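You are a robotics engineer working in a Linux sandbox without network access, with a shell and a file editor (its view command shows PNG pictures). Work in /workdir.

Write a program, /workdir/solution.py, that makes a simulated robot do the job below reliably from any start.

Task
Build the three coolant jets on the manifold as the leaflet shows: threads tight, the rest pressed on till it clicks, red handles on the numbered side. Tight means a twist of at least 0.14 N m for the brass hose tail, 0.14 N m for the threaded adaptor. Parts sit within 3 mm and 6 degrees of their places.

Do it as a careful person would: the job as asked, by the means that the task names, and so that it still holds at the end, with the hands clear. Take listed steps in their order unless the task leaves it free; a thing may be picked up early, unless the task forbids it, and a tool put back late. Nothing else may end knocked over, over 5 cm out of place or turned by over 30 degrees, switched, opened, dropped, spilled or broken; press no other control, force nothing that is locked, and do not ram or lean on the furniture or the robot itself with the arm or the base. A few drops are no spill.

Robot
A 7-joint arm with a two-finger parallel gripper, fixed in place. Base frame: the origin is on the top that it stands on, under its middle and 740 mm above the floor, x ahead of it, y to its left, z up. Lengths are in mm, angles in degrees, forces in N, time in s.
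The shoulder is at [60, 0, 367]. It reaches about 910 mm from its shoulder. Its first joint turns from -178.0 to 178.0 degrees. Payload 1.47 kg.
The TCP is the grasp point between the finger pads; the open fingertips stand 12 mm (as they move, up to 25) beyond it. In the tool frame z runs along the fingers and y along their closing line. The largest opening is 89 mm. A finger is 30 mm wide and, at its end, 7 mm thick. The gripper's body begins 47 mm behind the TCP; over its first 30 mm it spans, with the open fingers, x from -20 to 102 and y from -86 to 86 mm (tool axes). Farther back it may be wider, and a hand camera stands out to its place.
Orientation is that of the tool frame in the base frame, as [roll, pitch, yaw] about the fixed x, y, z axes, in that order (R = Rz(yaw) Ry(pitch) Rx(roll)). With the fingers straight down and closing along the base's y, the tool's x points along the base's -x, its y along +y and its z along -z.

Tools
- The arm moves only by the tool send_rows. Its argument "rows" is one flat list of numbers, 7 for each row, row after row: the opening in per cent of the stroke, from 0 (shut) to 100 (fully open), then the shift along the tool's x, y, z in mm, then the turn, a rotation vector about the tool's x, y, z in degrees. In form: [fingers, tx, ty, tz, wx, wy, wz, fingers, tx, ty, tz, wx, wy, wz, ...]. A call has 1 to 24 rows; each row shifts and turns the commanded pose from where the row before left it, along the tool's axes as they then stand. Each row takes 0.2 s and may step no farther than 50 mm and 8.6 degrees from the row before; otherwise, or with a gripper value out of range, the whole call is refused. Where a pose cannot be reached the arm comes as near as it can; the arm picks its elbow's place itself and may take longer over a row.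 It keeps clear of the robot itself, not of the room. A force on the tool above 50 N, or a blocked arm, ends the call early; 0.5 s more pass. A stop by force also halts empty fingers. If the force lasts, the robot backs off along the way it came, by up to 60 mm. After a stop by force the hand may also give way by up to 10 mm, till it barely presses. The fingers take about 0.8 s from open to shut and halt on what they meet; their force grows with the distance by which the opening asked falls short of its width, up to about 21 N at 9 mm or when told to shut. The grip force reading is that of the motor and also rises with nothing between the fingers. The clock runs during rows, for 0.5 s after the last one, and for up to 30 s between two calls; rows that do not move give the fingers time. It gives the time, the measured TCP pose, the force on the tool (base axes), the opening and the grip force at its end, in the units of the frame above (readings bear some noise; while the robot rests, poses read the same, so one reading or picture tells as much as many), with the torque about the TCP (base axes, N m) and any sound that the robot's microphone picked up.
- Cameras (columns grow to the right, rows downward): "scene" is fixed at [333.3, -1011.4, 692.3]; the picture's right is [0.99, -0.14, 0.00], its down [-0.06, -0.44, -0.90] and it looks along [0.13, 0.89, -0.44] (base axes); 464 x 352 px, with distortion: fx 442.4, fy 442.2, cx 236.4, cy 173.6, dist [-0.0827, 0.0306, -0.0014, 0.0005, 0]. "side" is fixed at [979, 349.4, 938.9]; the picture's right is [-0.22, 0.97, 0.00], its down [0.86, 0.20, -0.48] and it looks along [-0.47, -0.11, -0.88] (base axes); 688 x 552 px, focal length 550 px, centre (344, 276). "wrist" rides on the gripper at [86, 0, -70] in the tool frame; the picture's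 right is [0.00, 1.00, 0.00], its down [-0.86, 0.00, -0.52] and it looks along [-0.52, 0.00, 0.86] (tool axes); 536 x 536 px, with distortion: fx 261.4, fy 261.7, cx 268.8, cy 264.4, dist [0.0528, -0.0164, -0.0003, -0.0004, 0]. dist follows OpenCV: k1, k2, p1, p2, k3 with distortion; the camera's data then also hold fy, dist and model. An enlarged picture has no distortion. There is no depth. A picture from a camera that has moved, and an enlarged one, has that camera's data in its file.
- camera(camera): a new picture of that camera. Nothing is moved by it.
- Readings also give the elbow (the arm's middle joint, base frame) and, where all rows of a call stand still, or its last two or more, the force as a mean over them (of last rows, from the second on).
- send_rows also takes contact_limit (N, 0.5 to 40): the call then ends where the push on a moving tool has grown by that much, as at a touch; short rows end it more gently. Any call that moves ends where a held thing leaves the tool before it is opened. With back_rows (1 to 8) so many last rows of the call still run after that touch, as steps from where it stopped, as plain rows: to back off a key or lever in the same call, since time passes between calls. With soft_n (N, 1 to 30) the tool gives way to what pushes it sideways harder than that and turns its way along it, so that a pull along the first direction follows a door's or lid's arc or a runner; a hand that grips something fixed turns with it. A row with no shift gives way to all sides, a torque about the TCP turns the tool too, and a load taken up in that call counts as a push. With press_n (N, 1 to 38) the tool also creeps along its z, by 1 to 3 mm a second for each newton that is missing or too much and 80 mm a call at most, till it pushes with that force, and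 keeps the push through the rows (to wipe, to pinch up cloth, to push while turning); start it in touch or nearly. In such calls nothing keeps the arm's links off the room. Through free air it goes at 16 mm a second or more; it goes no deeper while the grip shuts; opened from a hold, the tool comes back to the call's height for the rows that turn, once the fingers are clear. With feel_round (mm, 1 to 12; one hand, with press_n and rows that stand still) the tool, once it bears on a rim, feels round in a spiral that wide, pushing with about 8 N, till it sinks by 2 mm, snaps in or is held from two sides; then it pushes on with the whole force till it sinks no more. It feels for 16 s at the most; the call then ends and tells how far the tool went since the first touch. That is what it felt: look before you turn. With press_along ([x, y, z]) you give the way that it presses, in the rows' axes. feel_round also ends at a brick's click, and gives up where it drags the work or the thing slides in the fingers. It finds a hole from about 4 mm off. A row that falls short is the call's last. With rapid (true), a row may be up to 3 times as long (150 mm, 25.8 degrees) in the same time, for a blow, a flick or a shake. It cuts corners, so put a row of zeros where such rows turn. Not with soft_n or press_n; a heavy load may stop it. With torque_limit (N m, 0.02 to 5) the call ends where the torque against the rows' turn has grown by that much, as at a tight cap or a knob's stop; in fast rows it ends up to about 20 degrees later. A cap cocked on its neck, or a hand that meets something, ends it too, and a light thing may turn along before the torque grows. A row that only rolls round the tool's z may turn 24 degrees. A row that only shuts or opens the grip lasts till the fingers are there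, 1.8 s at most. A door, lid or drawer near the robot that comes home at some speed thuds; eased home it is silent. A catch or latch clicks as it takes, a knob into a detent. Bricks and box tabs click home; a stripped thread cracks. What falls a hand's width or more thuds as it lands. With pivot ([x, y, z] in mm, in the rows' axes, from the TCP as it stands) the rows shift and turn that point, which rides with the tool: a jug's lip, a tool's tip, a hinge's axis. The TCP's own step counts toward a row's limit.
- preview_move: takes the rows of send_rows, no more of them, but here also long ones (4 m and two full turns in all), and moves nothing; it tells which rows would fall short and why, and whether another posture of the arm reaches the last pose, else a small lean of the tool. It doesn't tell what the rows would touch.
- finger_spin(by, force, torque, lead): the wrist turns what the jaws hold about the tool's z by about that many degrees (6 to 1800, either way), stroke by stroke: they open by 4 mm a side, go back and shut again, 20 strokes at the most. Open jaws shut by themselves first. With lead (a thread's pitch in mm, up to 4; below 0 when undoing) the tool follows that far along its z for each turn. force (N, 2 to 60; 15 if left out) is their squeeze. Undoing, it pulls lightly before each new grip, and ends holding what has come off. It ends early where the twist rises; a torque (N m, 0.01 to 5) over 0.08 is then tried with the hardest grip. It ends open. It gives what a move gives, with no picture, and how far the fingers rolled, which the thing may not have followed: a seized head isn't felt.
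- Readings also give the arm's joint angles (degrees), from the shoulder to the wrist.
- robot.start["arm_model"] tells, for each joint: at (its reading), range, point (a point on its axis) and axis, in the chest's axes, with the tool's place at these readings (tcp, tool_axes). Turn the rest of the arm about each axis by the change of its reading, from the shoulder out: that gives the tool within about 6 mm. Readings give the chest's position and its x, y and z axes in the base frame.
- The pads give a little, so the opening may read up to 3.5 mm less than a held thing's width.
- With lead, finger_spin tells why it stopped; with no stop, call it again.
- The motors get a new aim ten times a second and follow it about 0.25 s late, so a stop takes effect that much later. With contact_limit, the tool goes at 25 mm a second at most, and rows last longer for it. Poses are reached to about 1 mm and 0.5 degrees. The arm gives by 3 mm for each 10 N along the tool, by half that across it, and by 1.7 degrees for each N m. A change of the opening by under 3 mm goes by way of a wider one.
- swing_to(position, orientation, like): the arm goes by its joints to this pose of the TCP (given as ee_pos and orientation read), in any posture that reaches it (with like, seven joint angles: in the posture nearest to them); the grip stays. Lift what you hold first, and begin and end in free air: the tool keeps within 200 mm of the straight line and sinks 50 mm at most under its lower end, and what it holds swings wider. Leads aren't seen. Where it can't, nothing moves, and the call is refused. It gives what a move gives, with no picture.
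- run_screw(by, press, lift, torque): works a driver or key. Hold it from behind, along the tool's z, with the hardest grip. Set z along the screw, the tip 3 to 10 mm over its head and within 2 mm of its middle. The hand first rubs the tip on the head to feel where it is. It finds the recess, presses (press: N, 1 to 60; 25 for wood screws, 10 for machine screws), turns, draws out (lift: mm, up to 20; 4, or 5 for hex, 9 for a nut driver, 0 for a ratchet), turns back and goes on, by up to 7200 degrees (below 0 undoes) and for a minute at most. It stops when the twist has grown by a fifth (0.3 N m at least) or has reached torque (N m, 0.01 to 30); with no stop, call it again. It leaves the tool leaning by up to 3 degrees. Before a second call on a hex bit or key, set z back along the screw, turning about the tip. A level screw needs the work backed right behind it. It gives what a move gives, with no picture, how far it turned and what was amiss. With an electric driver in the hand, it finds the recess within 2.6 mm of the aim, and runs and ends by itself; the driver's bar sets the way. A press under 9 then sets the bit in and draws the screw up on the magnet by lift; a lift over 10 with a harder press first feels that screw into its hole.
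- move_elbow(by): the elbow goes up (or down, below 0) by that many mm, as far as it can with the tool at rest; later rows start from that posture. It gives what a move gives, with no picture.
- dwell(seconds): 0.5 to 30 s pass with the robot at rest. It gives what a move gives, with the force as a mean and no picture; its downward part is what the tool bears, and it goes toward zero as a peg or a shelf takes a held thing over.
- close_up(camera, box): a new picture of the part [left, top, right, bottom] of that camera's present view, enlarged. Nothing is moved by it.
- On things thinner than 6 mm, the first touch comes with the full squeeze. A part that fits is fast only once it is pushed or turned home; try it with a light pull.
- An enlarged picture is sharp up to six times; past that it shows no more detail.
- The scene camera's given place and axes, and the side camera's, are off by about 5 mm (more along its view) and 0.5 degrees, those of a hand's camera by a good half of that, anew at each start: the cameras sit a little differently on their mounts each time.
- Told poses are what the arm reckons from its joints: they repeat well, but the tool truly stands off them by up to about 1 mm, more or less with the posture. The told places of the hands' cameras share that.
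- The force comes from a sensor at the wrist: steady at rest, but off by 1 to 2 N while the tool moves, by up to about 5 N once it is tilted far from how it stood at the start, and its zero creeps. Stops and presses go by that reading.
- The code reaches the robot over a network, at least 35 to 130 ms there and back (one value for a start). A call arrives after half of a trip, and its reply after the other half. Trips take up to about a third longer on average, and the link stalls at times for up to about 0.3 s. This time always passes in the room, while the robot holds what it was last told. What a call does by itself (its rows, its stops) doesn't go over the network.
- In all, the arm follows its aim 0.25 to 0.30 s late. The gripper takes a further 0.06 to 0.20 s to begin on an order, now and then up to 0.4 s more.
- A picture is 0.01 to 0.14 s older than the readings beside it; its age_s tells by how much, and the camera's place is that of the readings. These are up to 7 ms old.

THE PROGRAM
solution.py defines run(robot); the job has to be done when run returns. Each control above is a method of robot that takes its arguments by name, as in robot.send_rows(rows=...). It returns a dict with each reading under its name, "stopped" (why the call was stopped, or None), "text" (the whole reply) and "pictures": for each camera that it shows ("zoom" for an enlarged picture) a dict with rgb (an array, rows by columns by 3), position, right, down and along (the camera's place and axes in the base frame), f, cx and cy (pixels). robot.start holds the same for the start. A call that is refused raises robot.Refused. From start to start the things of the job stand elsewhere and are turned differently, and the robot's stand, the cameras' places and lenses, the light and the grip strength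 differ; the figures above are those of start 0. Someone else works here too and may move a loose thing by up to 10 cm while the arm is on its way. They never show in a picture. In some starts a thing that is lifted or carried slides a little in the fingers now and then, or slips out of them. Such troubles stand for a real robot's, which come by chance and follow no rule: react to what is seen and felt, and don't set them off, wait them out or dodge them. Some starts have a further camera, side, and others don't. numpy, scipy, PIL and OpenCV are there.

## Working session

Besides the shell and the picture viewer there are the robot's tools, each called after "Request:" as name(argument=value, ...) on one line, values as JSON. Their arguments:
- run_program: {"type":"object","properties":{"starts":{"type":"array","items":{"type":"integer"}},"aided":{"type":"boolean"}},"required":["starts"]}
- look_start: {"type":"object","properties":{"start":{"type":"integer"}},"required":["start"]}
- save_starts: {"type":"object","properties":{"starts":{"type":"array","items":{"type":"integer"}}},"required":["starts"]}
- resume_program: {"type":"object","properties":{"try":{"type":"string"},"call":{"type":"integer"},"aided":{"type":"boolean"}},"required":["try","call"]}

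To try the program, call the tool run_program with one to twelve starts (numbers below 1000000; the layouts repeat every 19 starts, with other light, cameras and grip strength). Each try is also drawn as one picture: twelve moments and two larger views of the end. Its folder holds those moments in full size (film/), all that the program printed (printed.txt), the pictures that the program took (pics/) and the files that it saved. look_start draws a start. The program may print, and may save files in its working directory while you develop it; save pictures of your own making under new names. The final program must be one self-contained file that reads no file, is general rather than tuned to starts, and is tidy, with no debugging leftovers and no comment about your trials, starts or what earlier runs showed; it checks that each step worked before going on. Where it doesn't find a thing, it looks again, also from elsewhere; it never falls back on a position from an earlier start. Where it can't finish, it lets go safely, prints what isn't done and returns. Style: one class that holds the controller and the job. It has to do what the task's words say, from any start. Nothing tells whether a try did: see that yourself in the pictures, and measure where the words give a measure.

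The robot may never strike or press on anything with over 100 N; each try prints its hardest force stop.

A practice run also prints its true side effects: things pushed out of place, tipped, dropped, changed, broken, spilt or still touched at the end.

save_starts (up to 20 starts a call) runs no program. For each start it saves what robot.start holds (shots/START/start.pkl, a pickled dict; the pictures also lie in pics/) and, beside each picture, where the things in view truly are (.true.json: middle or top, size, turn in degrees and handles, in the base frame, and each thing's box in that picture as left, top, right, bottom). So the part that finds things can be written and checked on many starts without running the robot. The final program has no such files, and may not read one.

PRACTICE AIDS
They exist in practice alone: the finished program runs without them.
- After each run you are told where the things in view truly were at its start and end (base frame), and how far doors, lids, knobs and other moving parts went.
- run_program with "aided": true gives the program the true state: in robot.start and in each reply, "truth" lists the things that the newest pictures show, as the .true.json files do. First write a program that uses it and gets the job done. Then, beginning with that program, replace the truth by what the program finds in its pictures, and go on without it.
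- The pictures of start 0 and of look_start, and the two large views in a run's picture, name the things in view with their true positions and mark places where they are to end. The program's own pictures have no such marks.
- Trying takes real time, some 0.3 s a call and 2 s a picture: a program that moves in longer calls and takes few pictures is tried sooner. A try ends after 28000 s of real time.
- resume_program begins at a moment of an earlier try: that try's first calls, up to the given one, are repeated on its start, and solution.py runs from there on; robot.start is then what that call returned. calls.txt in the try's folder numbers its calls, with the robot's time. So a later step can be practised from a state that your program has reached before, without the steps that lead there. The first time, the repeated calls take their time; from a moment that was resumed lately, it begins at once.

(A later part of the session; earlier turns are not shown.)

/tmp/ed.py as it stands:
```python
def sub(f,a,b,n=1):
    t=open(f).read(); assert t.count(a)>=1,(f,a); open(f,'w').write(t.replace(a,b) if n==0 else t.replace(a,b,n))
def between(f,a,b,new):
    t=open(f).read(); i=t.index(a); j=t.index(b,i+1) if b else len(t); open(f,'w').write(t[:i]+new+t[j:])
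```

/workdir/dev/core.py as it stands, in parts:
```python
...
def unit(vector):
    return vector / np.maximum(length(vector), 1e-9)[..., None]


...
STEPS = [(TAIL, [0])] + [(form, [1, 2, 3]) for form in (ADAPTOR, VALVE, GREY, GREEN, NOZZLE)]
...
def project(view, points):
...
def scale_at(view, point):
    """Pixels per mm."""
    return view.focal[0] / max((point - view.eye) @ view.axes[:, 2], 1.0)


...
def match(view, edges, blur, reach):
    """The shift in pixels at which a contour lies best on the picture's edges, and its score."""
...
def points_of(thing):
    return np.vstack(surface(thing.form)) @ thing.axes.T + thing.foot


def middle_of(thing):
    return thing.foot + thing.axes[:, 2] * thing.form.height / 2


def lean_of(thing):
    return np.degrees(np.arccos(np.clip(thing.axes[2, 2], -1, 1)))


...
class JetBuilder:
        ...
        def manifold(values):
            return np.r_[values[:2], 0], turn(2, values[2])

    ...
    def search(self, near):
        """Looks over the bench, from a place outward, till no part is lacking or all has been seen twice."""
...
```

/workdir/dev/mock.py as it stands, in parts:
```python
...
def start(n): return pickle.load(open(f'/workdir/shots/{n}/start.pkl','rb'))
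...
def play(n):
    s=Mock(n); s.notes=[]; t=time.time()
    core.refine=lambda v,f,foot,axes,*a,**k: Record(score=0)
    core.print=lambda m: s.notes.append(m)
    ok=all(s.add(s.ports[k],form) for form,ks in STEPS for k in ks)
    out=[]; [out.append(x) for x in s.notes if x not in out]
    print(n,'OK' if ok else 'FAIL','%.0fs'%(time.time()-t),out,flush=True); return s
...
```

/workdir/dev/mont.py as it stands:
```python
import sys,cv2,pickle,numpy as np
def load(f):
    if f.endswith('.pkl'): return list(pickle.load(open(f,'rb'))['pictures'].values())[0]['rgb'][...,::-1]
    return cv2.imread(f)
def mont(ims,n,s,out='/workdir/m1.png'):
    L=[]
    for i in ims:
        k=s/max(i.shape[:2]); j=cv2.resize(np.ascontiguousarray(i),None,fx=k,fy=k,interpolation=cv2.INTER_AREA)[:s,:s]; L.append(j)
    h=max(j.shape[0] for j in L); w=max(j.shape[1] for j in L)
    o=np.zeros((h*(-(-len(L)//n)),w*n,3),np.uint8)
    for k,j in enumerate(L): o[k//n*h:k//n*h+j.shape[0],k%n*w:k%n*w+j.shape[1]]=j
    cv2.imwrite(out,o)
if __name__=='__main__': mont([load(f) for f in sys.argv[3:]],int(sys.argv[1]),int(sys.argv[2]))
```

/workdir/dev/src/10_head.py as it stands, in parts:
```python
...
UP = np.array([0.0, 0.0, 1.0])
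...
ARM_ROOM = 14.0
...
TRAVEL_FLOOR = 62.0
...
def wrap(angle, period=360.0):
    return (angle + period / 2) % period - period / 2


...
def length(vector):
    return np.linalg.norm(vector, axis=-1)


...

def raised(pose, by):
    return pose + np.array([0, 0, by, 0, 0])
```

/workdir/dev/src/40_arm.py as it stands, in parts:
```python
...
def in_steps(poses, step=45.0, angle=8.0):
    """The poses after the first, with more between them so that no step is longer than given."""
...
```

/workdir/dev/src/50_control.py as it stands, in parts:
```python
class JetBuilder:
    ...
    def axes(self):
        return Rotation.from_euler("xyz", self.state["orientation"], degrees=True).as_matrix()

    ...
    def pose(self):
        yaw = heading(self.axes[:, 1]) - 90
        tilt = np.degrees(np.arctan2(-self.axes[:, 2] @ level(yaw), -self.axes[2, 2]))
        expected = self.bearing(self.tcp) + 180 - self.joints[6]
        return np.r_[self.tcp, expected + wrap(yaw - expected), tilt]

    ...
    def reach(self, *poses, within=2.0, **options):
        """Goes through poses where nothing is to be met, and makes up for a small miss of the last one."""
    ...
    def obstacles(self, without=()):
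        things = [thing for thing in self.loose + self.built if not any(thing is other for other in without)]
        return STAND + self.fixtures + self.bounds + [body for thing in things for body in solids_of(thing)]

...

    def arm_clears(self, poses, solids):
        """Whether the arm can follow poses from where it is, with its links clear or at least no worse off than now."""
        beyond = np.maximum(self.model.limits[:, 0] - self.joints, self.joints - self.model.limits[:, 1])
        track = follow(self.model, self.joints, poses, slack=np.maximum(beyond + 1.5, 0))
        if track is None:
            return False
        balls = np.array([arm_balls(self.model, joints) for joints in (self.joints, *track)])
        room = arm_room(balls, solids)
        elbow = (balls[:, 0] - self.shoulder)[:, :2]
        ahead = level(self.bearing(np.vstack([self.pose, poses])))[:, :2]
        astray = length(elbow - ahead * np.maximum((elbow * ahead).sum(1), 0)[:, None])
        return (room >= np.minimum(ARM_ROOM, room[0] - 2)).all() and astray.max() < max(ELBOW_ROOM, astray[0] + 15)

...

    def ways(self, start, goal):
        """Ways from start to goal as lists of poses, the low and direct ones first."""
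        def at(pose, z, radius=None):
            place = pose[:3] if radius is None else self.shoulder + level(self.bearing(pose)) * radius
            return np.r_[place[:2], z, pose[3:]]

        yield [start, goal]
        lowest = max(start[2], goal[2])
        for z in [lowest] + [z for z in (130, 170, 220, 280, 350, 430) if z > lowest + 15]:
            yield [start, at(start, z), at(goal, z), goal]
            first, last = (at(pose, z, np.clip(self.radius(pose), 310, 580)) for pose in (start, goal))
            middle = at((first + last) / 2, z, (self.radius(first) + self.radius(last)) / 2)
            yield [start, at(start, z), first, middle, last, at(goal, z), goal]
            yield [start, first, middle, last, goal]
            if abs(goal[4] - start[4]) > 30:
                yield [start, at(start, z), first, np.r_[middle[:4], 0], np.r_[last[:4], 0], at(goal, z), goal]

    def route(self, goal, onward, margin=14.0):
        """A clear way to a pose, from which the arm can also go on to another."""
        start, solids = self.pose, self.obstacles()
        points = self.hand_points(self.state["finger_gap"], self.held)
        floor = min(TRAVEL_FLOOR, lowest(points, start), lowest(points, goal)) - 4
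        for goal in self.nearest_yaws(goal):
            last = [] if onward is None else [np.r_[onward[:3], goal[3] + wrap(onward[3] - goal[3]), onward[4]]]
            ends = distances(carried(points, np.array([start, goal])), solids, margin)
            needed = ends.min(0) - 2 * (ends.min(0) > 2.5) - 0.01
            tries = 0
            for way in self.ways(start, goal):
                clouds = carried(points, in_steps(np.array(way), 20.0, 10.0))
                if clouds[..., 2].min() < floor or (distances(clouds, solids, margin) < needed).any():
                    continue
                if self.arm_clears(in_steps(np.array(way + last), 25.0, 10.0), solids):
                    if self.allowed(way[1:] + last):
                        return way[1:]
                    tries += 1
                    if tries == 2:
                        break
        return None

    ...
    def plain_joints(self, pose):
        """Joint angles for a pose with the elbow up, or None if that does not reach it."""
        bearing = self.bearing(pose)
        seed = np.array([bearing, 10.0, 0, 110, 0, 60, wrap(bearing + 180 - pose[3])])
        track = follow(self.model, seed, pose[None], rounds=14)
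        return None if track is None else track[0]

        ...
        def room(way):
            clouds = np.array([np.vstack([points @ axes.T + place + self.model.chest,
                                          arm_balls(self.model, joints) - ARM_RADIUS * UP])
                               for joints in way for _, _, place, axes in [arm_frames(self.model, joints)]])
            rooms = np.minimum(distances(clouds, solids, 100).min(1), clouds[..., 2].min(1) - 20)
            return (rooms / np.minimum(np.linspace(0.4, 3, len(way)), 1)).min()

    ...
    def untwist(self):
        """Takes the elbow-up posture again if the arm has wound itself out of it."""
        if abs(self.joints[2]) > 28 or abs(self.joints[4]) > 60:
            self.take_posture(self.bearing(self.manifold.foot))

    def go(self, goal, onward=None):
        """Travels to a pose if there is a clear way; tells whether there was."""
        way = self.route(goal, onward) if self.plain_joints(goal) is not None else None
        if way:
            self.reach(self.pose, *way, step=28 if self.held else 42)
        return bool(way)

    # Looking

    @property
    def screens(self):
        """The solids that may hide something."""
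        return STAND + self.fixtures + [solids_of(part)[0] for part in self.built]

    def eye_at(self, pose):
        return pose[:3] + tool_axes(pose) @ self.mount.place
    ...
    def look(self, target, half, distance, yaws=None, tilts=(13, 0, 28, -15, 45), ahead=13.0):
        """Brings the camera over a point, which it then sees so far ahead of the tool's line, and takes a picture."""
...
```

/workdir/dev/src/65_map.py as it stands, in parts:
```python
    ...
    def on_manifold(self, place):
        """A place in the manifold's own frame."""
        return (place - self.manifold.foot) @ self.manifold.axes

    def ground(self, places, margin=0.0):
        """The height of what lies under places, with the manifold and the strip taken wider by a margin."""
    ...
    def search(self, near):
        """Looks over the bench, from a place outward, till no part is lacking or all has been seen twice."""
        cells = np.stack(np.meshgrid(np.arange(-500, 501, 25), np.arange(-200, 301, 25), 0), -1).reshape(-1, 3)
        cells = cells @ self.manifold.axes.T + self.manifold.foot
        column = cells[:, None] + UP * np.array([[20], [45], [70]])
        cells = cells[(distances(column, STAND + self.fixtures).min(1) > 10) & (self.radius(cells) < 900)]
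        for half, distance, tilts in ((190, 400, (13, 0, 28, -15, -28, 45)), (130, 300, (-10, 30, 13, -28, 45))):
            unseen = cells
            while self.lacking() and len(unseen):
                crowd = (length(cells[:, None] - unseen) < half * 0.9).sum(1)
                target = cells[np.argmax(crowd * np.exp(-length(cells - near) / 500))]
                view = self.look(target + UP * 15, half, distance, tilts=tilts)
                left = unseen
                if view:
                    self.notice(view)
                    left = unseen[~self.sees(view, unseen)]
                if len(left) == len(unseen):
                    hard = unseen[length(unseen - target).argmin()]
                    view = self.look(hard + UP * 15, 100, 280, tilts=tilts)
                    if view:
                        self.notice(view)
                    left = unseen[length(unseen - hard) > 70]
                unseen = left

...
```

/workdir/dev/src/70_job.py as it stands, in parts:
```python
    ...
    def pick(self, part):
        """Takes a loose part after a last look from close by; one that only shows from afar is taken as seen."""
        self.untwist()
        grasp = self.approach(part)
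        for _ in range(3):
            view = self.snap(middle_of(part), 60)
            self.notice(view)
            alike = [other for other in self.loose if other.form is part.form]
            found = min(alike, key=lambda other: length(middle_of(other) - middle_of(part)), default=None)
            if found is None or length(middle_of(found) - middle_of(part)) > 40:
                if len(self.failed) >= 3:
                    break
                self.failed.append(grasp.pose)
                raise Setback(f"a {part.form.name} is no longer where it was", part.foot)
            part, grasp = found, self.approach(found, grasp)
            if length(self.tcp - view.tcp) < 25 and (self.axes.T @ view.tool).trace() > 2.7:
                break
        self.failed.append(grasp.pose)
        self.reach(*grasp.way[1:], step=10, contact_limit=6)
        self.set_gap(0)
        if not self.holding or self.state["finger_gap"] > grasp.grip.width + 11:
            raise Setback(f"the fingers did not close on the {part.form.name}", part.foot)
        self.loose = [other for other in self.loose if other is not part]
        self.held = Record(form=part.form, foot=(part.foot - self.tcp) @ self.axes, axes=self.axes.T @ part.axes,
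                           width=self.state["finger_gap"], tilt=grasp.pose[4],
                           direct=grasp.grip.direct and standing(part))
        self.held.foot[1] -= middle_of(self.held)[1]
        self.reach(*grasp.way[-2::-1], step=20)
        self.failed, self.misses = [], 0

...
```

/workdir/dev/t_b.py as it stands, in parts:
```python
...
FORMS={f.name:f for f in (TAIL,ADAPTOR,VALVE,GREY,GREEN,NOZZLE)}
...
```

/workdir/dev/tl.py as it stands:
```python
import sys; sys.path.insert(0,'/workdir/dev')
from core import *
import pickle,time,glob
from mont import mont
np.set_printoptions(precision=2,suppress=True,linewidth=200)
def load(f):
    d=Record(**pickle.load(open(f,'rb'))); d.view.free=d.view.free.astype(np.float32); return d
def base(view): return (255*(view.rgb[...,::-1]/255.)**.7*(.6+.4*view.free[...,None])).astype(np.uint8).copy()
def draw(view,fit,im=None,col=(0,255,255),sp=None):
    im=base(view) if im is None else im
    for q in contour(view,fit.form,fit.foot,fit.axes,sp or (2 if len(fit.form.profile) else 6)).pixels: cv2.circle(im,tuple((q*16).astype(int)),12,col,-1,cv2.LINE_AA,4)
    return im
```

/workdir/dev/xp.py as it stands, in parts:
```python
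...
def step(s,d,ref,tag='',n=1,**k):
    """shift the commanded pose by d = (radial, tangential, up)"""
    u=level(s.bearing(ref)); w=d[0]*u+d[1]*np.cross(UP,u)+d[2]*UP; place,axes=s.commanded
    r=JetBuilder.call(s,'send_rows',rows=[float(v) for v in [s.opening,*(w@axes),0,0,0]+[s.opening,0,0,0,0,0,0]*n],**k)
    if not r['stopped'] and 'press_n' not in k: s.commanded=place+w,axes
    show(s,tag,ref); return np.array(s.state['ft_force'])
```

```bash
cd /workdir && cat > dev/slips.py <<'E'
import glob,re,numpy as np
for f in sorted(glob.glob('/workdir/runs/0*/log.txt')):
    L=open(f).read().split('\n'); lastpick=None; lastpos=None; task=''
    for i,l in enumerate(L):
        if l.startswith('=='): task=l
        m=re.match(r' pick v\d+ #\d+ \[([^\]]*)\]',l)
        if m: lastpick=np.array(m.group(1).split(),float)
        if 'slipped out' in l and l.startswith('>>>'):
            m=re.search(r'#\d+ send_r \[([^\]]*)\].*left the tool',L[i-1]) or re.search(r'#\d+ send_r \[([^\]]*)\].*left the tool',L[i-2])
            pos=np.array(m.group(1).split(','),float) if m else None
            nxt=next((x for x in L[i+1:] if x.startswith((' pick',' shove','==','>>> Not'))),'')
            m=re.match(r' pick v\d+ #\d+ \[([^\]]*)\]',nxt); end=np.array(m.group(1).split(),float) if m else None
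            d=None if pos is None or end is None else round(float(np.linalg.norm((end-pos)[:2])))
            print(f.split('/')[-2],l[25:50],'from',lastpick,'at',pos,'end',end,'d',d,re.findall(r'tilt [\d.]+',nxt))
E
python dev/slips.py | cut -c1-200; grep -h "   arm #" runs/046_*/log.txt | cut -c1-240
```

```text
014_start27 brass hose tail slipped o from [590.2 290.6  14.7] at None end [579.2 381.9  14.1] d None ['tilt 94.4']
016_start50 brass hose tail slipped o from None at [517.3 160.3  98.6] end [524.8 146.8  13.7] d 15 ['tilt 92.6']
016_start50 short green hose piece sl from [419.7 523.3   0. ] at [402.4 410.6 129.8] end [416.  504.7  -0. ] d 95 ['tilt 0.0']
016_start51 coolant valve slipped out from [ 300.  -589.4   -0. ] at [ 274.8 -504.5  169.4] end [ 300.8 -587.5    0. ] d 87 ['tilt 0.0']
016_start51 short green hose piece sl from [168.7 -56.    0. ] at None end [ 389.4 -130.9    0. ] d None ['tilt 0.0']
020_start60 threaded adaptor slipped  from [394.  -91.2   0. ] at None end [310.  -78.2  14.3] d None ['tilt 94.3']
020_start60 coolant valve slipped out from [ 306.3 -113.7    0. ] at None end [ 403.4 -384.7    0. ] d None ['tilt 0.0']
021_start65 coolant valve slipped out from [276.5  88.6   0. ] at None end [522.4   5.7   0. ] d None ['tilt 0.0']
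021_start65 long grey hose piece slip from [373.2   3.4   0. ] at None end [373.2 -70.2   0. ] d None ['tilt 0.0']
021_start65 short green hose piece sl from [360.7 254.5   0. ] at None end [437.3 366.8   0. ] d None ['tilt 0.0']
021_start65 yellow nozzle slipped out from [573. 382.   0.] at None end [578.5 320.8  14.6] d None ['tilt 104.3']
029_start101 brass hose tail slipped o from None at None end None d None []
031_start103 brass hose tail slipped o from None at [610.4 312.6  51.4] end [598.5 275.   13.9] d 39 ['tilt 93.7']
031_start103 brass hose tail slipped o from None at [610.7 314.9  63.5] end [598.5 275.   13.9] d 42 ['tilt 93.7']
031_start103 brass hose tail slipped o from None at [608.5 309.8  60.5] end [598.5 275.   13.9] d 36 ['tilt 93.7']
031_start106 brass hose tail slipped o from [ 213.2 -189.8    0. ] at [ 292.5 -134.5   99.5] end [ 231.3 -151.    14.2] d 63 ['tilt 94.6']
031_start99 coolant valve slipped out from [ -10.5 -181.8    0. ] at None end [ 113.7 -265.6   13. ] d None ['tilt 92.0']
031_start99 long grey hose piece slip from [353.5 -24.8   0. ] at [ 498.  -147.3  170.8] end [ 459.7 -129.2   20.5] d 42 ['tilt 103.3']
031_start99 short green hose piece sl from [ 696.6 -189.3    0. ] at [ 514.  -164.5  195.2] end [ 624.4 -209.2    0. ] d 119 ['tilt 0.0']
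032_start109 short green hose piece sl from [704.4 -74.2   0. ] at [ 552.2 -197.   194.4] end [672.1 -36.   13.5] d 201 ['tilt 95.7']
032_start109 short green hose piece sl from [710.7 -90.3  13.7] at [ 606.5 -309.8  106.1] end None d None []
032_start112 brass hose tail slipped o from None at [ 341.9 -182.7   99.2] end [ 345.6 -179.8    0. ] d 5 ['tilt 0.0']
035_start119 long grey hose piece slip from [ 218.3 -382.1    0. ] at None end None d None []
035_start119 short green hose piece sl from [ 634.8 -238.7   -0. ] at None end None d None []
035_start119 short green hose piece sl from [ 689.6 -194.3    0. ] at None end None d None []
035_start119 short green hose piece sl from [ 704.8 -134.7    0. ] at None end None d None []
035_start119 yellow nozzle slipped out from [ 584.8 -108.     0. ] at None end [ 489.1 -255.     6. ] d None ['tilt 0.0']
035_start119 yellow nozzle slipped out from [ 646.9 -106.1    0. ] at None end None d None []
035_start119 yellow nozzle slipped out from [ 223.6 -273.7    0. ] at None end None d None []
037_start202 brass hose tail slipped o from None at None end [536.9 145.3  13.9] d None ['tilt 93.8']
037_start207 long grey hose piece slip from [371.4 142.    0. ] at [269.9 -24.5 103.2] end [214.5  16.   -0. ] d 69 ['tilt 0.0']
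046_start400 threaded adaptor slipped  from [706.  324.5   0. ] at None end [512.6 401.9  15.1] d None ['tilt 97.4']
046_start400 coolant valve slipped out from [ 230.9 -181.5   -0. ] at [ 317.2 -175.1  170.1] end [ 263.3 -215.7   -0. ] d 67 ['tilt 0.0']
046_start400 short green hose piece sl from [652. 281.   0.] at [542.6 251.7 195.9] end [729.  208.8  13.2] d 191 ['tilt 94.0']
046_start406 long grey hose piece slip from [320.4 174.8   0. ] at [271.9 390.5 220.8] end None d None []
   arm #54 err wrist 13 fore 16 elbow 20 room 42 z 346 [  71.  -23. -154.  156.  -77.   10.   47.] -> [ 14.  -7. -89. 166. -28.  15.   8.] pred [  9.  -4. -81. 167. -16.  14.  -0.]
   arm #259 err wrist 11 fore 10 elbow 10 room 42 z 288 [   8.    9.   -5.  152.    2.   19. -162.] -> [   1.   22.    1.  150.   -3.    8. -159.] pred [   6.   23.   -2.  150.    6.    7. -166.]
   arm #349 err wrist 19 fore 12 elbow 10 room 42 z 270 [ 35.   7.   5. 162. -32.  -2.  24.] -> [ 58.  24. -16. 159. -27. -16.  23.] pred [ 63.  25. -24. 157. -41. -17.  35.]
   arm #500 err wrist 50 fore 40 elbow 92 room 42 z 274 [ 31.  74.  25.  56. -47.  22.  25.] -> [ 58.  46. -28. 111. -65. -21.  71.] pred [  29.   43.    6.  103. -114.   -2.  105.]
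   arm #503 err wrist 51 fore 46 elbow 108 room 42 z 272 [ 58.  46. -28. 111. -65. -21.  71.] -> [ 62.  47. -33. 111. -64. -24.  73.] pred [  28.   43.    7.  102. -117.   -1.  106.]
   arm #504 err wrist 2 fore 2 elbow 4 room 9 z 211 [ 62.  47. -33. 111. -64. -24.  73.] -> [ 65.  58. -36. 109. -52. -30.  67.] pred [ 65.  59. -37. 109. -52. -31.  68.]
   arm #505 err wrist 2 fore 2 elbow 2 room 5 z 206 [ 65.  58. -36. 109. -52. -30.  67.] -> [ 65.  59. -36. 109. -51. -30.  66.] pred [ 65.  60. -36. 108. -51. -31.  66.]
   arm #509 err wrist 150 fore 144 elbow 171 room 42 z 529 [ 62.  48. -33. 111. -64. -24.  73.] -> [  76.   39.  -58.   88. -123.  -44.  138.] pred [ -3.  17.  45. 120. -35.  15.  26.]
   arm #284 err wrist 11 fore 9 elbow 4 room 42 z 288 [-41.  -4. -16. 170.  -5.  14.  16.] -> [-53.  16.   3. 166.  18.  -3.  -1.] pred [-52.  17.   4. 166.  27.  -3.  -8.]
   arm #42 err wrist 12 fore 12 elbow 11 room 42 z 284 [-27.  -6. -36. 172. -16.  13. 163.] -> [-49.  19.   7. 162.  69.  -2.  98.] pred [-55.  19.  12. 164.  60.  -4. 105.]
   arm #230 err wrist 12 fore 10 elbow 4 room 42 z 287 [ -8.  -3. -17. 169.  -5.  14.  -8.] -> [-22.  17.   2. 166.  18.  -2. -25.] pred [-20.  17.   3. 165.  29.  -2. -33.]
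   arm #49 err wrist 100 fore 228 elbow 392 room -42 z 364 [-31.  60.  37.  45. -30.  92.  11.] -> [-175.   78.   98.  151.  -47.   83.  -90.] pred [ -97.  -14.   21.  154.   27.   66. -156.]
   arm #103 err wrist 82 fore 163 elbow 223 room 42 z 365 [  52.   29. -147.  154.   16.   62.  -15.] -> [ 133.  -66. -115.   84.  -42.   45.  -40.] pred [ 15.  45. -24.  83.  57.  52. -92.]
   arm #280 err wrist 9 fore 8 elbow 7 room 42 z 287 [  41.    8.   -7.  154.    3.   18. -162.] -> [  34.   22.   -1.  152.    2.    6. -161.] pred [  37.   22.   -2.  152.    9.    6. -167.]
   arm #451 err wrist 5 fore 10 elbow 17 room 38 z 573 [-49.  40. 139. 142. -26.  73.  68.] -> [-47.  27. 154. 139. -24.  73. 126.] pred [-54.  26. 160. 140. -21.  72. 123.]
   arm #463 err wrist 14 fore 16 elbow 17 room 42 z 366 [-76.   4. 151. 135.  -2.  58.   2.] -> [-77. -24. 162. 122.  39.   6. -30.] pred [-85. -23. 169. 123.  27.   4. -21.]
   arm #491 err wrist 13 fore 17 elbow 18 room 42 z 367 [-44.  44. 138. 162. -41.  69. 147.] -> [-85. -32. 164. 109.  30.  11. -22.] pred [-92. -31. 171. 110.  19.  10. -14.]
   arm #503 err wrist 5 fore 10 elbow 17 room 42 z 464 [-57.  18. 149. 147. -10.  59.   8.] -> [-55.  30. 152. 160.  -9.  55.  47.] pred [-61.  28. 158. 160.  -5.  54.  44.]
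   arm #521 err wrist 6 fore 15 elbow 20 room 42 z 549 [-87.  30. 152. 141. -26.  75. 128.] -> [-79. -42. 150.  64.  22.  65. -10.] pred [-86. -40. 163.  65.  13.  63.  -6.]
   arm #26 err wrist 4 fore 7 elbow 11 room 9 z 559 [ 20.  -3.  12. 124.   1.  45.  -0.] -> [  20.  -41.  -25.  149.   -4.   72. -102.] pred [  17.  -40.  -23.  149.   -2.   72. -104.]
   arm #127 err wrist 15 fore 30 elbow 38 room 42 z 448 [-145.  -17.  115.  137.  -13.   52.  130.] -> [-110.  -49.  152.   71.   26.   53.  -13.] pred [-122.  -46.  171.   71.    8.   51.   -4.]
   arm #26 err wrist 2 fore 4 elbow 7 room 11 z 582 [-28.  -2.   7. 123.  -0.  46.   0.] -> [-32. -42. -12. 150.  -8.  71. -81.] pred [-30. -42. -13. 150.  -9.  71. -80.]
   arm #299 err wrist 6 fore 9 elbow 13 room 42 z 375 [-15.  -3. -74. 166. -12.  15.  77.] -> [  1.  31. -25. 114.  20.  39.  54.] pred [  6.  32. -30. 114.  24.  40.  51.]
```

View /workdir/runs/046_start406/film.png

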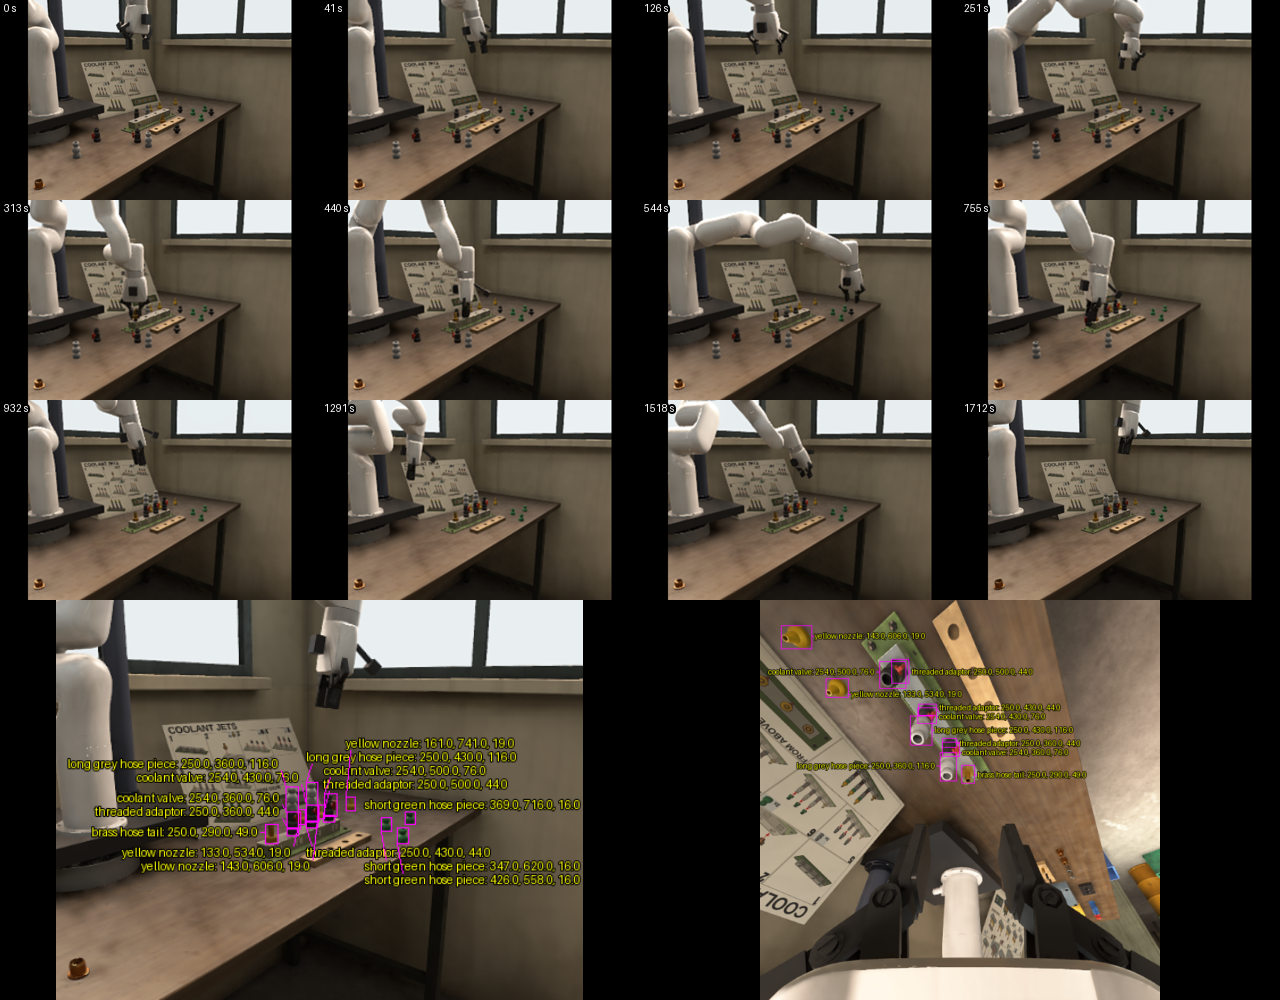

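```bash
cd /workdir && grep -l "arm #49 err wrist 100" runs/046_*/log.txt; grep -B8 -A6 "arm #49 err wrist 100" runs/046_*/log.txt | cut -c19-250; grep -B5 -A4 "arm #103 err wrist 82" runs/046_*/log.txt | cut -c19-250; grep -B8 -A6 "arm #500 err" runs/046_*/log.txt | cut -c19-250
```

```text
runs/046_start405/log.txt
log.txt-    swing_to [  86.  -31.  -72.  134.  -34.   61. -145.] -> [-15. -21.  -0. 139.  -0.  52.  -0.] [4.9, 14.9, 659.0] t 7.1
log.txt-man [ 445. -100.    0.] -0.03 [-3.77, 3.32, 4.14, 0.21, -0.26, -0.06] strip 0.95 leaflet 0.69
log.txt:   arm #49 err wrist 100 fore 228 elbow 392 room -42 z 364 [-31.  60.  37.  45. -30.  92.  11.] -> [-175.   78.   98.  151.  -47.   83.  -90.] pred [ -97.  -14.   21.  154.   27.   66. -156.]
log.txt-   arm #103 err wrist 82 fore 163 elbow 223 room 42 z 365 [  52.   29. -147.  154.   16.   62.  -15.] -> [ 133.  -66. -115.   84.  -42.   45.  -40.] pred [ 15.  45. -24.  83.  57.  52. -92.]
log.txt-search v7..34 loose 15 lacking ['long grey hose piece']
log.txt-== brass hose tail 0 #110 t=573 real=1639
log.txt-    swing_to [ 135.  -50. -148.   83.  -46.   27.   28.] -> [-14. -21.  -0. 139.   0.  52.   0.] [4.1, 14.1, 659.1] t 588.7
log.txt->>> Trying again, as a brass hose tail is no longer where it was.
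log.txt-search v37..37 loose 16 lacking []
log.txt-    swing_to [  86.  -31.  -72.  134.  -34.   61. -145.] -> [-15. -21.  -0. 139.  -0.  52.  -0.] [4.9, 14.9, 659.0] t 7.1
log.txt-man [ 445. -100.    0.] -0.03 [-3.77, 3.32, 4.14, 0.21, -0.26, -0.06] strip 0.95 leaflet 0.69
log.txt-   arm #49 err wrist 100 fore 228 elbow 392 room -42 z 364 [-31.  60.  37.  45. -30.  92.  11.] -> [-175.   78.   98.  151.  -47.   83.  -90.] pred [ -97.  -14.   21.  154.   27.   66. -156.]
log.txt:   arm #103 err wrist 82 fore 163 elbow 223 room 42 z 365 [  52.   29. -147.  154.   16.   62.  -15.] -> [ 133.  -66. -115.   84.  -42.   45.  -40.] pred [ 15.  45. -24.  83.  57.  52. -92.]
log.txt-search v7..34 loose 15 lacking ['long grey hose piece']
log.txt-== brass hose tail 0 #110 t=573 real=1639
log.txt-    swing_to [ 135.  -50. -148.   83.  -46.   27.   28.] -> [-14. -21.  -0. 139.   0.  52.   0.] [4.1, 14.1, 659.1] t 588.7
log.txt->>> Trying again, as a brass hose tail is no longer where it was.
log.txt-== short green hose piece 2 #465 t=924 real=1663
log.txt- pick v62 #473 [633.8 187.7   0. ] 0.87 err [-0.2 -0.3  0. ] yaw 0/76.0 tilt 0.0/0 | pose [195.   0.] gt 0 direct gap 25.6 foot [ 0.2  0.  26.2]
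log.txt- held v63 0.92 moved [ 0.6 -0.2 -0.8] J [12, 8, 19, 131, -4, 41, 79] err [ 0.8 -0.3  1. ] yaw -60/17.0 tilt 0.8/0
log.txt-   #485 send_r [444.6, 234.1, 157.4] [0.0, -0.9, 2.2] 25.6 ['heard: snap']
log.txt-  push True 9 peak [1. 3.] at [ 0.3 -0.4  1.1] left [-0.4 -0.5  3. ]
log.txt- top v64 #489 (array([0.2, 0.2, 0.6]), 'err [0.5 0.7 0.6] yaw 0/16.0 tilt 0.4/0')
log.txt-== short green hose piece 3 #489 t=958 real=1713
log.txt- pick v65 #497 [630.4 578.    0. ] 0.79 err [-0.6 -0.   0. ] yaw 0/-153.0 tilt 0.0/0 | pose [225.  34.] gt 34 RELAY gap 26.0 foot [-13.4  -0.   28.6]
log.txt:   arm #500 err wrist 50 fore 40 elbow 92 room 42 z 274 [ 31.  74.  25.  56. -47.  22.  25.] -> [ 58.  46. -28. 111. -65. -21.  71.] pred [  29.   43.    6.  103. -114.   -2.  105.]
log.txt- held v66 0.82 moved [ 0.9 -0.2 -1. ] J [58, 46, -28, 111, -65, -21, 71] err [-0.2  0.6  1.5] yaw -3/-156.0 tilt 0.5/0
log.txt-   arm #503 err wrist 51 fore 46 elbow 108 room 42 z 272 [ 58.  46. -28. 111. -65. -21.  71.] -> [ 62.  47. -33. 111. -64. -24.  73.] pred [  28.   43.    7.  102. -117.   -1.  106.]
log.txt-   arm #504 err wrist 2 fore 2 elbow 4 room 9 z 211 [ 62.  47. -33. 111. -64. -24.  73.] -> [ 65.  58. -36. 109. -52. -30.  67.] pred [ 65.  59. -37. 109. -52. -31.  68.]
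log.txt-   arm #505 err wrist 2 fore 2 elbow 2 room 5 z 206 [ 65.  58. -36. 109. -52. -30.  67.] -> [ 65.  59. -36. 109. -51. -30.  66.] pred [ 65.  60. -36. 108. -51. -31.  66.]
log.txt- put #507 [515.7 417.7   0. ]
log.txt-   arm #509 err wrist 150 fore 144 elbow 171 room 42 z 529 [ 62.  48. -33. 111. -64. -24.  73.] -> [  76.   39.  -58.   88. -123.  -44.  138.] pred [ -3.  17.  45. 120. -35.  15.  26.]
```

```bash
cd /workdir/dev && cat > t_carry.py <<'E'
from mock import *
import mock
rec=[]
class C(Mock):
    def move(s,*poses,**k):
        if s.held is not None:
            P=np.array([s.pose,*poses]); P[1:,3]-=360*round((P[1,3]-P[0,3])/360)
            d=in_steps(P,5,1e3); step=length(np.diff(np.vstack([P[0],d])[:,:3],axis=0))
            h=np.array([lowest(points_of(s.held),p) for p in d])
            rec.append((s.held.form.name,step.sum(),(step*h).sum(),(step*h*h).sum(),(step*(h>110)).sum()))
        return super().move(*poses,**k)
mock.Mock=C
import io,contextlib
t=time.time()
for n in map(int,sys.argv[1:]):
    b=io.StringIO()
    with contextlib.redirect_stdout(b): mock.play(n)
    if 'OK' not in b.getvalue()[:8] or 'Trying' in b.getvalue(): print(b.getvalue())
for f,_ in STEPS:
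    a=np.array([r[1:] for r in rec if r[0]==f.name]).sum(0)/(len(sys.argv)-1)
    print('%-24s len %5.0f mean h %4.0f  h2 %5.1fM  high %4.0f'%(f.name,a[0],a[1]/a[0],a[2]/1e6,a[3]))
print(time.time()-t)
E
python t_carry.py 0 1 2 3 5 7 9 13 15 18; cat > /tmp/e3.py <<'E'
import sys; sys.path.insert(0,'/tmp')
from ed import *
H,A,C,J,M='src/10_head.py','src/40_arm.py','src/50_control.py','src/70_job.py','src/65_map.py'
sub(C,'''    def ways(self, start, goal):''','''    def low_ways(self, start, goal):
        """Ways that carry a part low beside the manifold and raise it late, as it would not fall far from there."""
        def exposure(way):
            places = in_steps(np.array(way), 10.0, 360.0)[:, :3]
            return length(np.diff(places, axis=0)) @ (places[1:, 2] - start[2] + TRAVEL_FLOOR / 2) ** 2

        along, across = np.c_[self.manifold.axes.T[:2], np.zeros((2, 2))]
        to_end = np.clip(self.on_manifold(start[:3])[0], -150, 150) - self.on_manifold(goal[:3])[0]
        ways = [[start, goal]]
        for aside in (50, -50, 80, -80, 115, -115):
            beside = goal + aside * across
            under = raised(beside, start[2] - goal[2])
            ways += [[start, under, beside, goal], [start, under + to_end * along, under, beside, goal]]
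        return sorted(ways, key=exposure)

    def ways(self, start, goal):''')
sub(C,'''        yield [start, goal]
        lowest =''','''        yield from self.low_ways(start, goal) if self.held and self.ground(goal[:3]) else [[start, goal]]
        lowest =''')
E
python /tmp/e3.py; sh build.sh; python t_carry.py 0 1 2 3 5 7 9 13 15 18
```

```text
brass hose tail          len   332 mean h   54  h2   1.1M  high    0
threaded adaptor         len  1060 mean h   54  h2   3.5M  high    0
coolant valve            len  1575 mean h   85  h2  13.5M  high  519
long grey hose piece     len  1589 mean h  113  h2  24.4M  high  875
short green hose piece   len  1382 mean h  118  h2  23.4M  high  871
yellow nozzle            len  1660 mean h  134  h2  36.5M  high 1111
75.31384658813477
1 OK 8s ['adaptor r724 gt12 t12 0s', 'POSTURE', 't valve r202 gt-24 t-24 1s', 'Trying again, as the hand was stopped: IK.', ' nozzle r731 gt12 t12 0s']

brass hose tail          len   336 mean h   52  h2   1.0M  high    0
threaded adaptor         len  1061 mean h   52  h2   3.2M  high    0
coolant valve            len  1531 mean h   66  h2   8.5M  high   73
long grey hose piece     len  1524 mean h   77  h2  10.7M  high  342
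short green hose piece   len  1540 mean h   94  h2  17.5M  high  602
yellow nozzle            len  1861 mean h  104  h2  26.4M  high  787
82.99607515335083
```

```bash
cd /workdir/dev && cat > /tmp/e4.py <<'E'
import sys; sys.path.insert(0,'/tmp')
from ed import *
H,A,C,J,M='src/10_head.py','src/40_arm.py','src/50_control.py','src/70_job.py','src/65_map.py'
sub(C,"(places[1:, 2] - start[2] + TRAVEL_FLOOR / 2) ** 2","(places[1:, 2] - TRAVEL_FLOOR) ** 2")
sub(C,"under = raised(beside, start[2] - goal[2])","under = raised(beside, min(start[2] - goal[2], 0))")
sub(H,'''def raised(pose, by):
    return pose + np.array([0, 0, by, 0, 0])
''','''def raised(pose, by):
    return pose + np.array([0, 0, by, 0, 0])


def unwound(pose, near):
    """The pose with its yaw counted from that of another."""
    return np.r_[pose[:3], near[3] + wrap(pose[3] - near[3]), pose[4]]
''')
sub(C,"[np.r_[onward[:3], goal[3] + wrap(onward[3] - goal[3]), onward[4]]]","[unwound(onward, goal)]")
sub(C,"def arm_clears(self, poses, solids):","def arm_clears(self, poses, solids, least=ARM_ROOM):")
sub(C,"np.minimum(ARM_ROOM, room[0] - 2)","np.minimum(least, room[0] - 2)")
between(C,'        """Travels to a pose if there is a clear way;',"    # Looking",
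'''        """Travels to a pose if there is a clear way; tells whether the arm is there and free to go on to another."""
        way = self.route(goal, onward) if self.plain_joints(goal) is not None else None
        if not way:
            return False
        self.reach(self.pose, *way, step=28 if self.held else 42)
        if onward is None:
            return True
        poses = in_steps(np.array([self.pose, unwound(onward, self.pose)]), 25.0, 10.0)
        return self.arm_clears(poses, self.obstacles(), ARM_ROOM / 2)

''')
sub(M,'''                view = self.look(target + UP * 15, half, distance, tilts=tilts)
''','''                self.untwist()
                view = self.look(target + UP * 15, half, distance, tilts=tilts)
''')
E
python /tmp/e4.py; sh build.sh; grep -h "^search\|^man" ../runs/046_*/log.txt | cut -c1-120; cat t_v.py; cat t_b.py | head -40
```

```text
man [445.6 -99.7   0. ] -0.0 [-1.52, -1.82, -0.8, -0.05, 0.27, -0.32] strip 0.93 leaflet 0.82
search v7..13 loose 16 lacking []
man [420.5 208.7   0. ] 45.06 [0.12, 1.61, 2.6, -0.06, 0.1, -0.06] strip 0.91 leaflet 0.82
search v7..13 loose 16 lacking []
man [ 444.9 -100.1    0. ] -0.06 [0.94, 3.19, -0.22, 0.15, 0.08, -0.02] strip 0.95 leaflet 0.77
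search v7..19 loose 16 lacking []
man [455.7 172.6   0. ] 44.98 [2.43, -3.03, 4.04, -0.51, 0.16, -0.19] strip 0.92 leaflet 0.78
search v7..11 loose 16 lacking []
search v26..25 loose 13 lacking []
search v43..42 loose 11 lacking []
search v57..56 loose 6 lacking []
search v65..69 loose 4 lacking []
man [ 444.9 -200.1    0. ] -0.02 [1.4, 1.32, -1.94, -0.15, 0.14, 0.19] strip 0.89 leaflet 0.75
search v7..10 loose 16 lacking []
search v64..63 loose 3 lacking []
man [ 445.1 -200.2    0. ] -0.03 [-0.16, -0.07, -1.56, 0.1, 0.22, -0.17] strip 0.94 leaflet 0.87
search v7..11 loose 16 lacking []
man [ 394.7 -150.2    0. ] -0.09 [-2.65, -0.31, 0.57, 0.18, -0.01, 0.02] strip 0.92 leaflet 0.8
search v7..13 loose 16 lacking []
man [ 445.2 -199.     0. ] 0.1 [1.6, 1.27, 2.52, -0.14, 0.14, -0.17] strip 0.94 leaflet 0.72
search v7..11 loose 16 lacking []
search v20..19 loose 15 lacking []
man [ 445. -100.    0.] -0.03 [-3.77, 3.32, 4.14, 0.21, -0.26, -0.06] strip 0.95 leaflet 0.69
search v7..34 loose 15 lacking ['long grey hose piece']
search v37..37 loose 16 lacking []
man [249.7 395.    0. ] 90.02 [1.27, -2.92, 0.04, -0.16, -0.06, -0.1] strip 0.95 leaflet 0.8
search v7..17 loose 16 lacking []
search v59..86 loose 7 lacking ['long grey hose piece']
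search v87..118 loose 7 lacking ['long grey hose piece']
man [455.7 172.7   0. ] 44.86 [-1.32, -6.71, 0.4, -0.18, 0.09, 0.08] strip 0.89 leaflet 0.76
search v7..38 loose 16 lacking ['brass hose tail']
search v39..40 loose 16 lacking []
man [ 445.8 -199.6    0. ] 0.14 [0.98, -1.58, 4.54, 0.18, -0.25, -0.16] strip 0.91 leaflet 0.76
search v7..21 loose 17 lacking []
search v24..23 loose 16 lacking []
# show views with known loose (cyan), truth centres (red) : t_v.py run n n n
from t_b import *
run=sys.argv[1]; ims=[]
for n in map(int,sys.argv[2:]):
    d=load('/workdir/runs/%s/v%03d.pkl'%(run,n)); v=d.view; im=base(v)
    for p in d.loose:
        p.form=FORMS[p.form]
        if (p.foot-v.eye)@v.axes[:,2]>30 and in_sight(v,project(v,middle_of(p))[None])[0]: draw(v,p,im,(255,255,0),4)
    for t in d.truth or []:
        if t['name'] in FORMS: cv2.circle(im,tuple(project(v,np.array(t['centre'],float)).astype(int).tolist()),3,(0,0,255),-1)
    cv2.putText(im,'v%d #%d'%(n,d.call),(5,20),0,.7,(0,255,0),2); ims.append(im)
    y=heading(v.tool[:,1])-90; print(n,'tcp',v.tcp,'yaw %.0f tilt %.0f'%(y,np.degrees(np.arctan2(-v.tool[:,2]@level(y),-v.tool[2,2]))),'target',d.target,'gap',d.gap)
mont(ims,min(len(ims),4 if len(ims)>6 else 3),400 if len(ims)>6 else 480)
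from tl import *
FORMS={f.name:f for f in (TAIL,ADAPTOR,VALVE,GREY,GREEN,NOZZLE)}
def true_things(truth):
    out=[]
    for t in truth:
        f=FORMS.get(t['name'])
        if f is None: continue
        ax=turn(2,t['yaw']); c=np.array(t['centre'],float)
        if t['tilt']>20: out.append(Record(form=f,foot=c,axes=None,c=c)); continue
        foot=np.r_[c[:2],t['foot_top_z'][0]]
        if f is VALVE: foot=foot+ax[:,1]*3.5
        out.append(Record(form=f,foot=foot,axes=ax,c=foot+UP*f.height/2))
    return out
if __name__=='__main__':
    S={}; B=[]
    for f in sorted(glob.glob('/workdir/runs/011_*/v00[1-9].pkl')):
        d=load(f); v=d.view
        if f[-5] in '1234': continue
        sp,b=busy_spots(v,scale_at(v,d.target),1-v.free)
        for t in true_things(d.truth):
            if t.axes is None: continue
            p=project(v,t.c)
            if p.min()<25 or p.max()>510: continue
            sh=shades(v,t)
            if sh: S.setdefault(t.form.name,[]).append(sh)
            k=length(sp-p).argmin(); B.append((b[k],length(sp[k]-p)/scale_at(v,t.c),len(sp),t.form.name,f[-20:]))
    for k,a in S.items(): print(k,len(a),np.percentile(a,[0,5,50,95,100],axis=0).T.round(2).tolist())
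    B.sort(); print(*[(round(float(a),3),round(float(b),1),*c) for a,b,*c in B[:6]],sep='\n'); print(np.percentile([b[1] for b in B],[50,90,99,100]),np.percentile([b[2] for b in B],[50,90,100]))
```

```bash
cd /workdir/dev && cat > t_s.py <<'E'
# per view: errors of the map after that view against the truth
from t_b import *
np.set_printoptions(precision=0,suppress=True,linewidth=200)
run=sys.argv[1]; T={}
for n in range(1,int(sys.argv[2])+1):
    d=load('/workdir/runs/%s/v%03d.pkl'%(run,n))
    for t in d.truth or []:
        if t['name'] in FORMS: T[(t['name'],tuple(t['centre']))]=t
last=None
for n in range(7,int(sys.argv[2])+1):
    d=load('/workdir/runs/%s/v%03d.pkl'%(run,n)); out=[]
    for p in d.loose: p.form=FORMS[p.form]
    for (name,c),t in T.items():
        if not any(p.form.name==name and length(middle_of(p)-c)<10 for p in d.loose): out.append('-%s%s'%(name[-10:],np.array(c)))
    for p in d.loose:
        if not any(p.form.name==name and length(middle_of(p)-c)<10 for name,c in T): out.append('+%s%s s%.2f l%.0f'%(p.form.name[-10:],middle_of(p),p.score,lean_of(p)))
    if out!=last: print('after v%d'%(n-1),out if len(out)<7 else len(out))
    last=out
E
for r in "046_start405 36" "046_start407 41" "046_start408 23" "046_start310 20" "046_start406 18"; do echo $r; python t_s.py $r; done
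```

```text
046_start405 36
after v6 17
after v7 14
after v8 ['- hose tail[381. -21.  23.]', '-hose piece[ 834. -251.   16.]', '-low nozzle[834. -78.  19.]', '- hose tail[442. -25.  23.]', '+hose piece[378. -23.  26.] s0.55 l0']
after v9 ['- hose tail[381. -21.  23.]', '-hose piece[ 834. -251.   16.]', '- hose tail[442. -25.  23.]', '+hose piece[378. -23.  26.] s0.55 l0']
after v11 ['- hose tail[381. -21.  23.]', '- hose tail[442. -25.  23.]', '+hose piece[378. -23.  26.] s0.55 l0']
after v12 ['-lant valve[ 137. -143.   25.]', '- hose tail[442. -25.  23.]', '+hose piece[ 141. -144.   26.] s0.66 l0']
after v15 ['-lant valve[ 137. -143.   25.]', '- hose tail[442. -25.  23.]', '+hose piece[ 141. -146.   26.] s0.70 l0']
after v18 ['-hose piece[ 217. -144.   26.]', '- hose tail[442. -25.  23.]']
after v31 ['-hose piece[ 119. -213.   26.]', '-hose piece[ 217. -144.   26.]', '- hose tail[442. -25.  23.]', '+lant valve[ 119. -212.   25.] s0.52 l0']
after v35 ['- hose tail[381. -21.  23.]', '-hose piece[ 119. -213.   26.]', '-hose piece[ 217. -144.   26.]', '+lant valve[ 119. -212.   25.] s0.52 l0']
046_start407 41
after v6 16
after v7 9
after v8 ['-lant valve[583.  54.  25.]', '-hose piece[ 381. -128.   26.]', '-hose piece[696. 401.  16.]', '-low nozzle[806. 277.  19.]']
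after v9 ['-lant valve[583.  54.  25.]', '-hose piece[ 381. -128.   26.]', '-low nozzle[806. 277.  19.]']
after v10 ['-lant valve[583.  54.  25.]', '-low nozzle[806. 277.  19.]']
after v11 ['- hose tail[606. 307.  12.]', '-lant valve[583.  54.  25.]', '+low nozzle[608. 309.  10.] s0.66 l104']
after v12 ['- hose tail[606. 307.  12.]', '+low nozzle[608. 309.  12.] s0.59 l94']
after v14 ['- hose tail[606. 307.  12.]', '-hose piece[ 381. -128.   26.]', '+low nozzle[608. 309.  12.] s0.59 l94']
after v16 ['-hose piece[ 381. -128.   26.]']
after v18 ['- hose tail[606. 307.  12.]', '-hose piece[ 381. -128.   26.]', '+low nozzle[607. 311.  10.] s0.51 l105']
after v19 ['- hose tail[606. 307.  12.]', '+low nozzle[607. 311.  10.] s0.51 l105']
after v40 []
046_start408 23
after v6 16
after v7 11
after v8 ['- hose tail[ 372. -385.   23.]', '-lant valve[ 450. -381.   25.]', '-hose piece[ 102. -357.   26.]', '-hose piece[ 409. -119.   16.]', '-low nozzle[ 518. -384.   19.]']
after v10 ['- hose tail[ 372. -385.   23.]', '-lant valve[ 450. -381.   25.]', '-hose piece[ 102. -357.   26.]', '-low nozzle[ 518. -384.   19.]']
after v11 ['- hose tail[ 372. -385.   23.]', '-lant valve[ 450. -381.   25.]', '-low nozzle[ 518. -384.   19.]']
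after v12 ['-lant valve[ 450. -381.   25.]', '+hose piece[ 447. -380.   26.] s0.70 l0']
after v17 ['-lant valve[ 450. -381.   25.]', '+hose piece[ 296. -220.   29.] s0.51 l130', '+hose piece[ 447. -380.   26.] s0.70 l0']
after v21 ['+hose piece[ 296. -220.   29.] s0.51 l130']
after v22 []
046_start310 20
after v6 16
after v7 8
after v8 ['- hose tail[381. -21.  23.]', '-lant valve[508. -17.  25.]', '-hose piece[ 834. -251.   16.]', '+hose piece[378. -24.  26.] s0.59 l0']
after v11 ['- hose tail[381. -21.  23.]', '-lant valve[508. -17.  25.]', '+hose piece[378. -24.  26.] s0.59 l0']
after v12 ['- hose tail[381. -21.  23.]', '-ed adaptor[ 466. -150.   18.]', '+low nozzle[379. -18.  19.] s0.68 l0', '+hose piece[ 465. -150.   26.] s0.80 l0']
after v14 ['- hose tail[381. -21.  23.]', '-ed adaptor[271. -12.  18.]', '-ed adaptor[ 466. -150.   18.]', '+hose piece[270. -13.  26.] s0.77 l0', '+hose piece[376. -21.  26.] s0.57 l0', '+hose piece[ 465. -150.   26.] s0.80 l0']
after v15 ['-ed adaptor[271. -12.  18.]', '+hose piece[270. -13.  26.] s0.77 l0']
after v16 ['- hose tail[381. -21.  23.]', '-ed adaptor[271. -12.  18.]', '+hose piece[376. -22.  26.] s0.56 l0', '+hose piece[270. -13.  26.] s0.75 l0']
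after v18 ['- hose tail[381. -21.  23.]', '+hose piece[376. -22.  26.] s0.56 l0']
after v19 []
046_start406 18
after v6 16
after v7 7
after v8 ['-ed adaptor[419. 353.  18.]', '-lant valve[163. 396.  25.]', '-hose piece[369. 716.  16.]']
after v10 ['-hose piece[369. 716.  16.]']
after v12 ['-ed adaptor[276. 611.  18.]', '+hose piece[279. 613.  26.] s0.59 l0']
after v17 []
```

```bash
cd /workdir/dev && cat > t_crop.py <<'E'
from t_b import *
np.set_printoptions(precision=2,suppress=True,linewidth=200)
cases=[('046_start405',8,(381,-21,23)),('046_start405',12,(137,-143,25)),('046_start405',18,(217,-144,26)),('046_start405',31,(119,-213,26)),
('046_start407',11,(606,307,12)),('046_start407',14,(381,-128,26)),('046_start407',18,(606,307,12)),('046_start408',12,(450,-381,25)),('046_start408',17,(296,-220,29)),
('046_start310',8,(381,-21,23)),('046_start310',12,(466,-150,18)),('046_start310',12,(381,-21,23)),('046_start310',14,(271,-12,18)),('046_start406',12,(276,611,18))]
ims=[]
for run,n,c in cases:
    d=load('/workdir/runs/%s/v%03d.pkl'%(run,n)); v=d.view; c=np.array(c,float); p=project(v,c); s=scale_at(v,c)
    k=300/(110*s); im=cv2.warpAffine(v.rgb,np.array([[k,0,150-k*p[0]],[0,k,150-k*p[1]]]),(300,300),flags=cv2.INTER_CUBIC)[...,::-1].copy()
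    cv2.putText(im,'%s v%d %.1fpx/mm %.0f'%(run[-3:],n,s,np.degrees(np.arccos(-unit(c-v.eye)[2]))),(3,15),0,.5,(0,255,0),1); ims.append(im)
mont(ims,5,300)
E
python t_crop.py; cat tl.py | head -40
```

```text
import sys; sys.path.insert(0,'/workdir/dev')
from core import *
import pickle,time,glob
from mont import mont
np.set_printoptions(precision=2,suppress=True,linewidth=200)
def load(f):
    d=Record(**pickle.load(open(f,'rb'))); d.view.free=d.view.free.astype(np.float32); return d
def base(view): return (255*(view.rgb[...,::-1]/255.)**.7*(.6+.4*view.free[...,None])).astype(np.uint8).copy()
def draw(view,fit,im=None,col=(0,255,255),sp=None):
    im=base(view) if im is None else im
    for q in contour(view,fit.form,fit.foot,fit.axes,sp or (2 if len(fit.form.profile) else 6)).pixels: cv2.circle(im,tuple((q*16).astype(int)),12,col,-1,cv2.LINE_AA,4)
    return im
```

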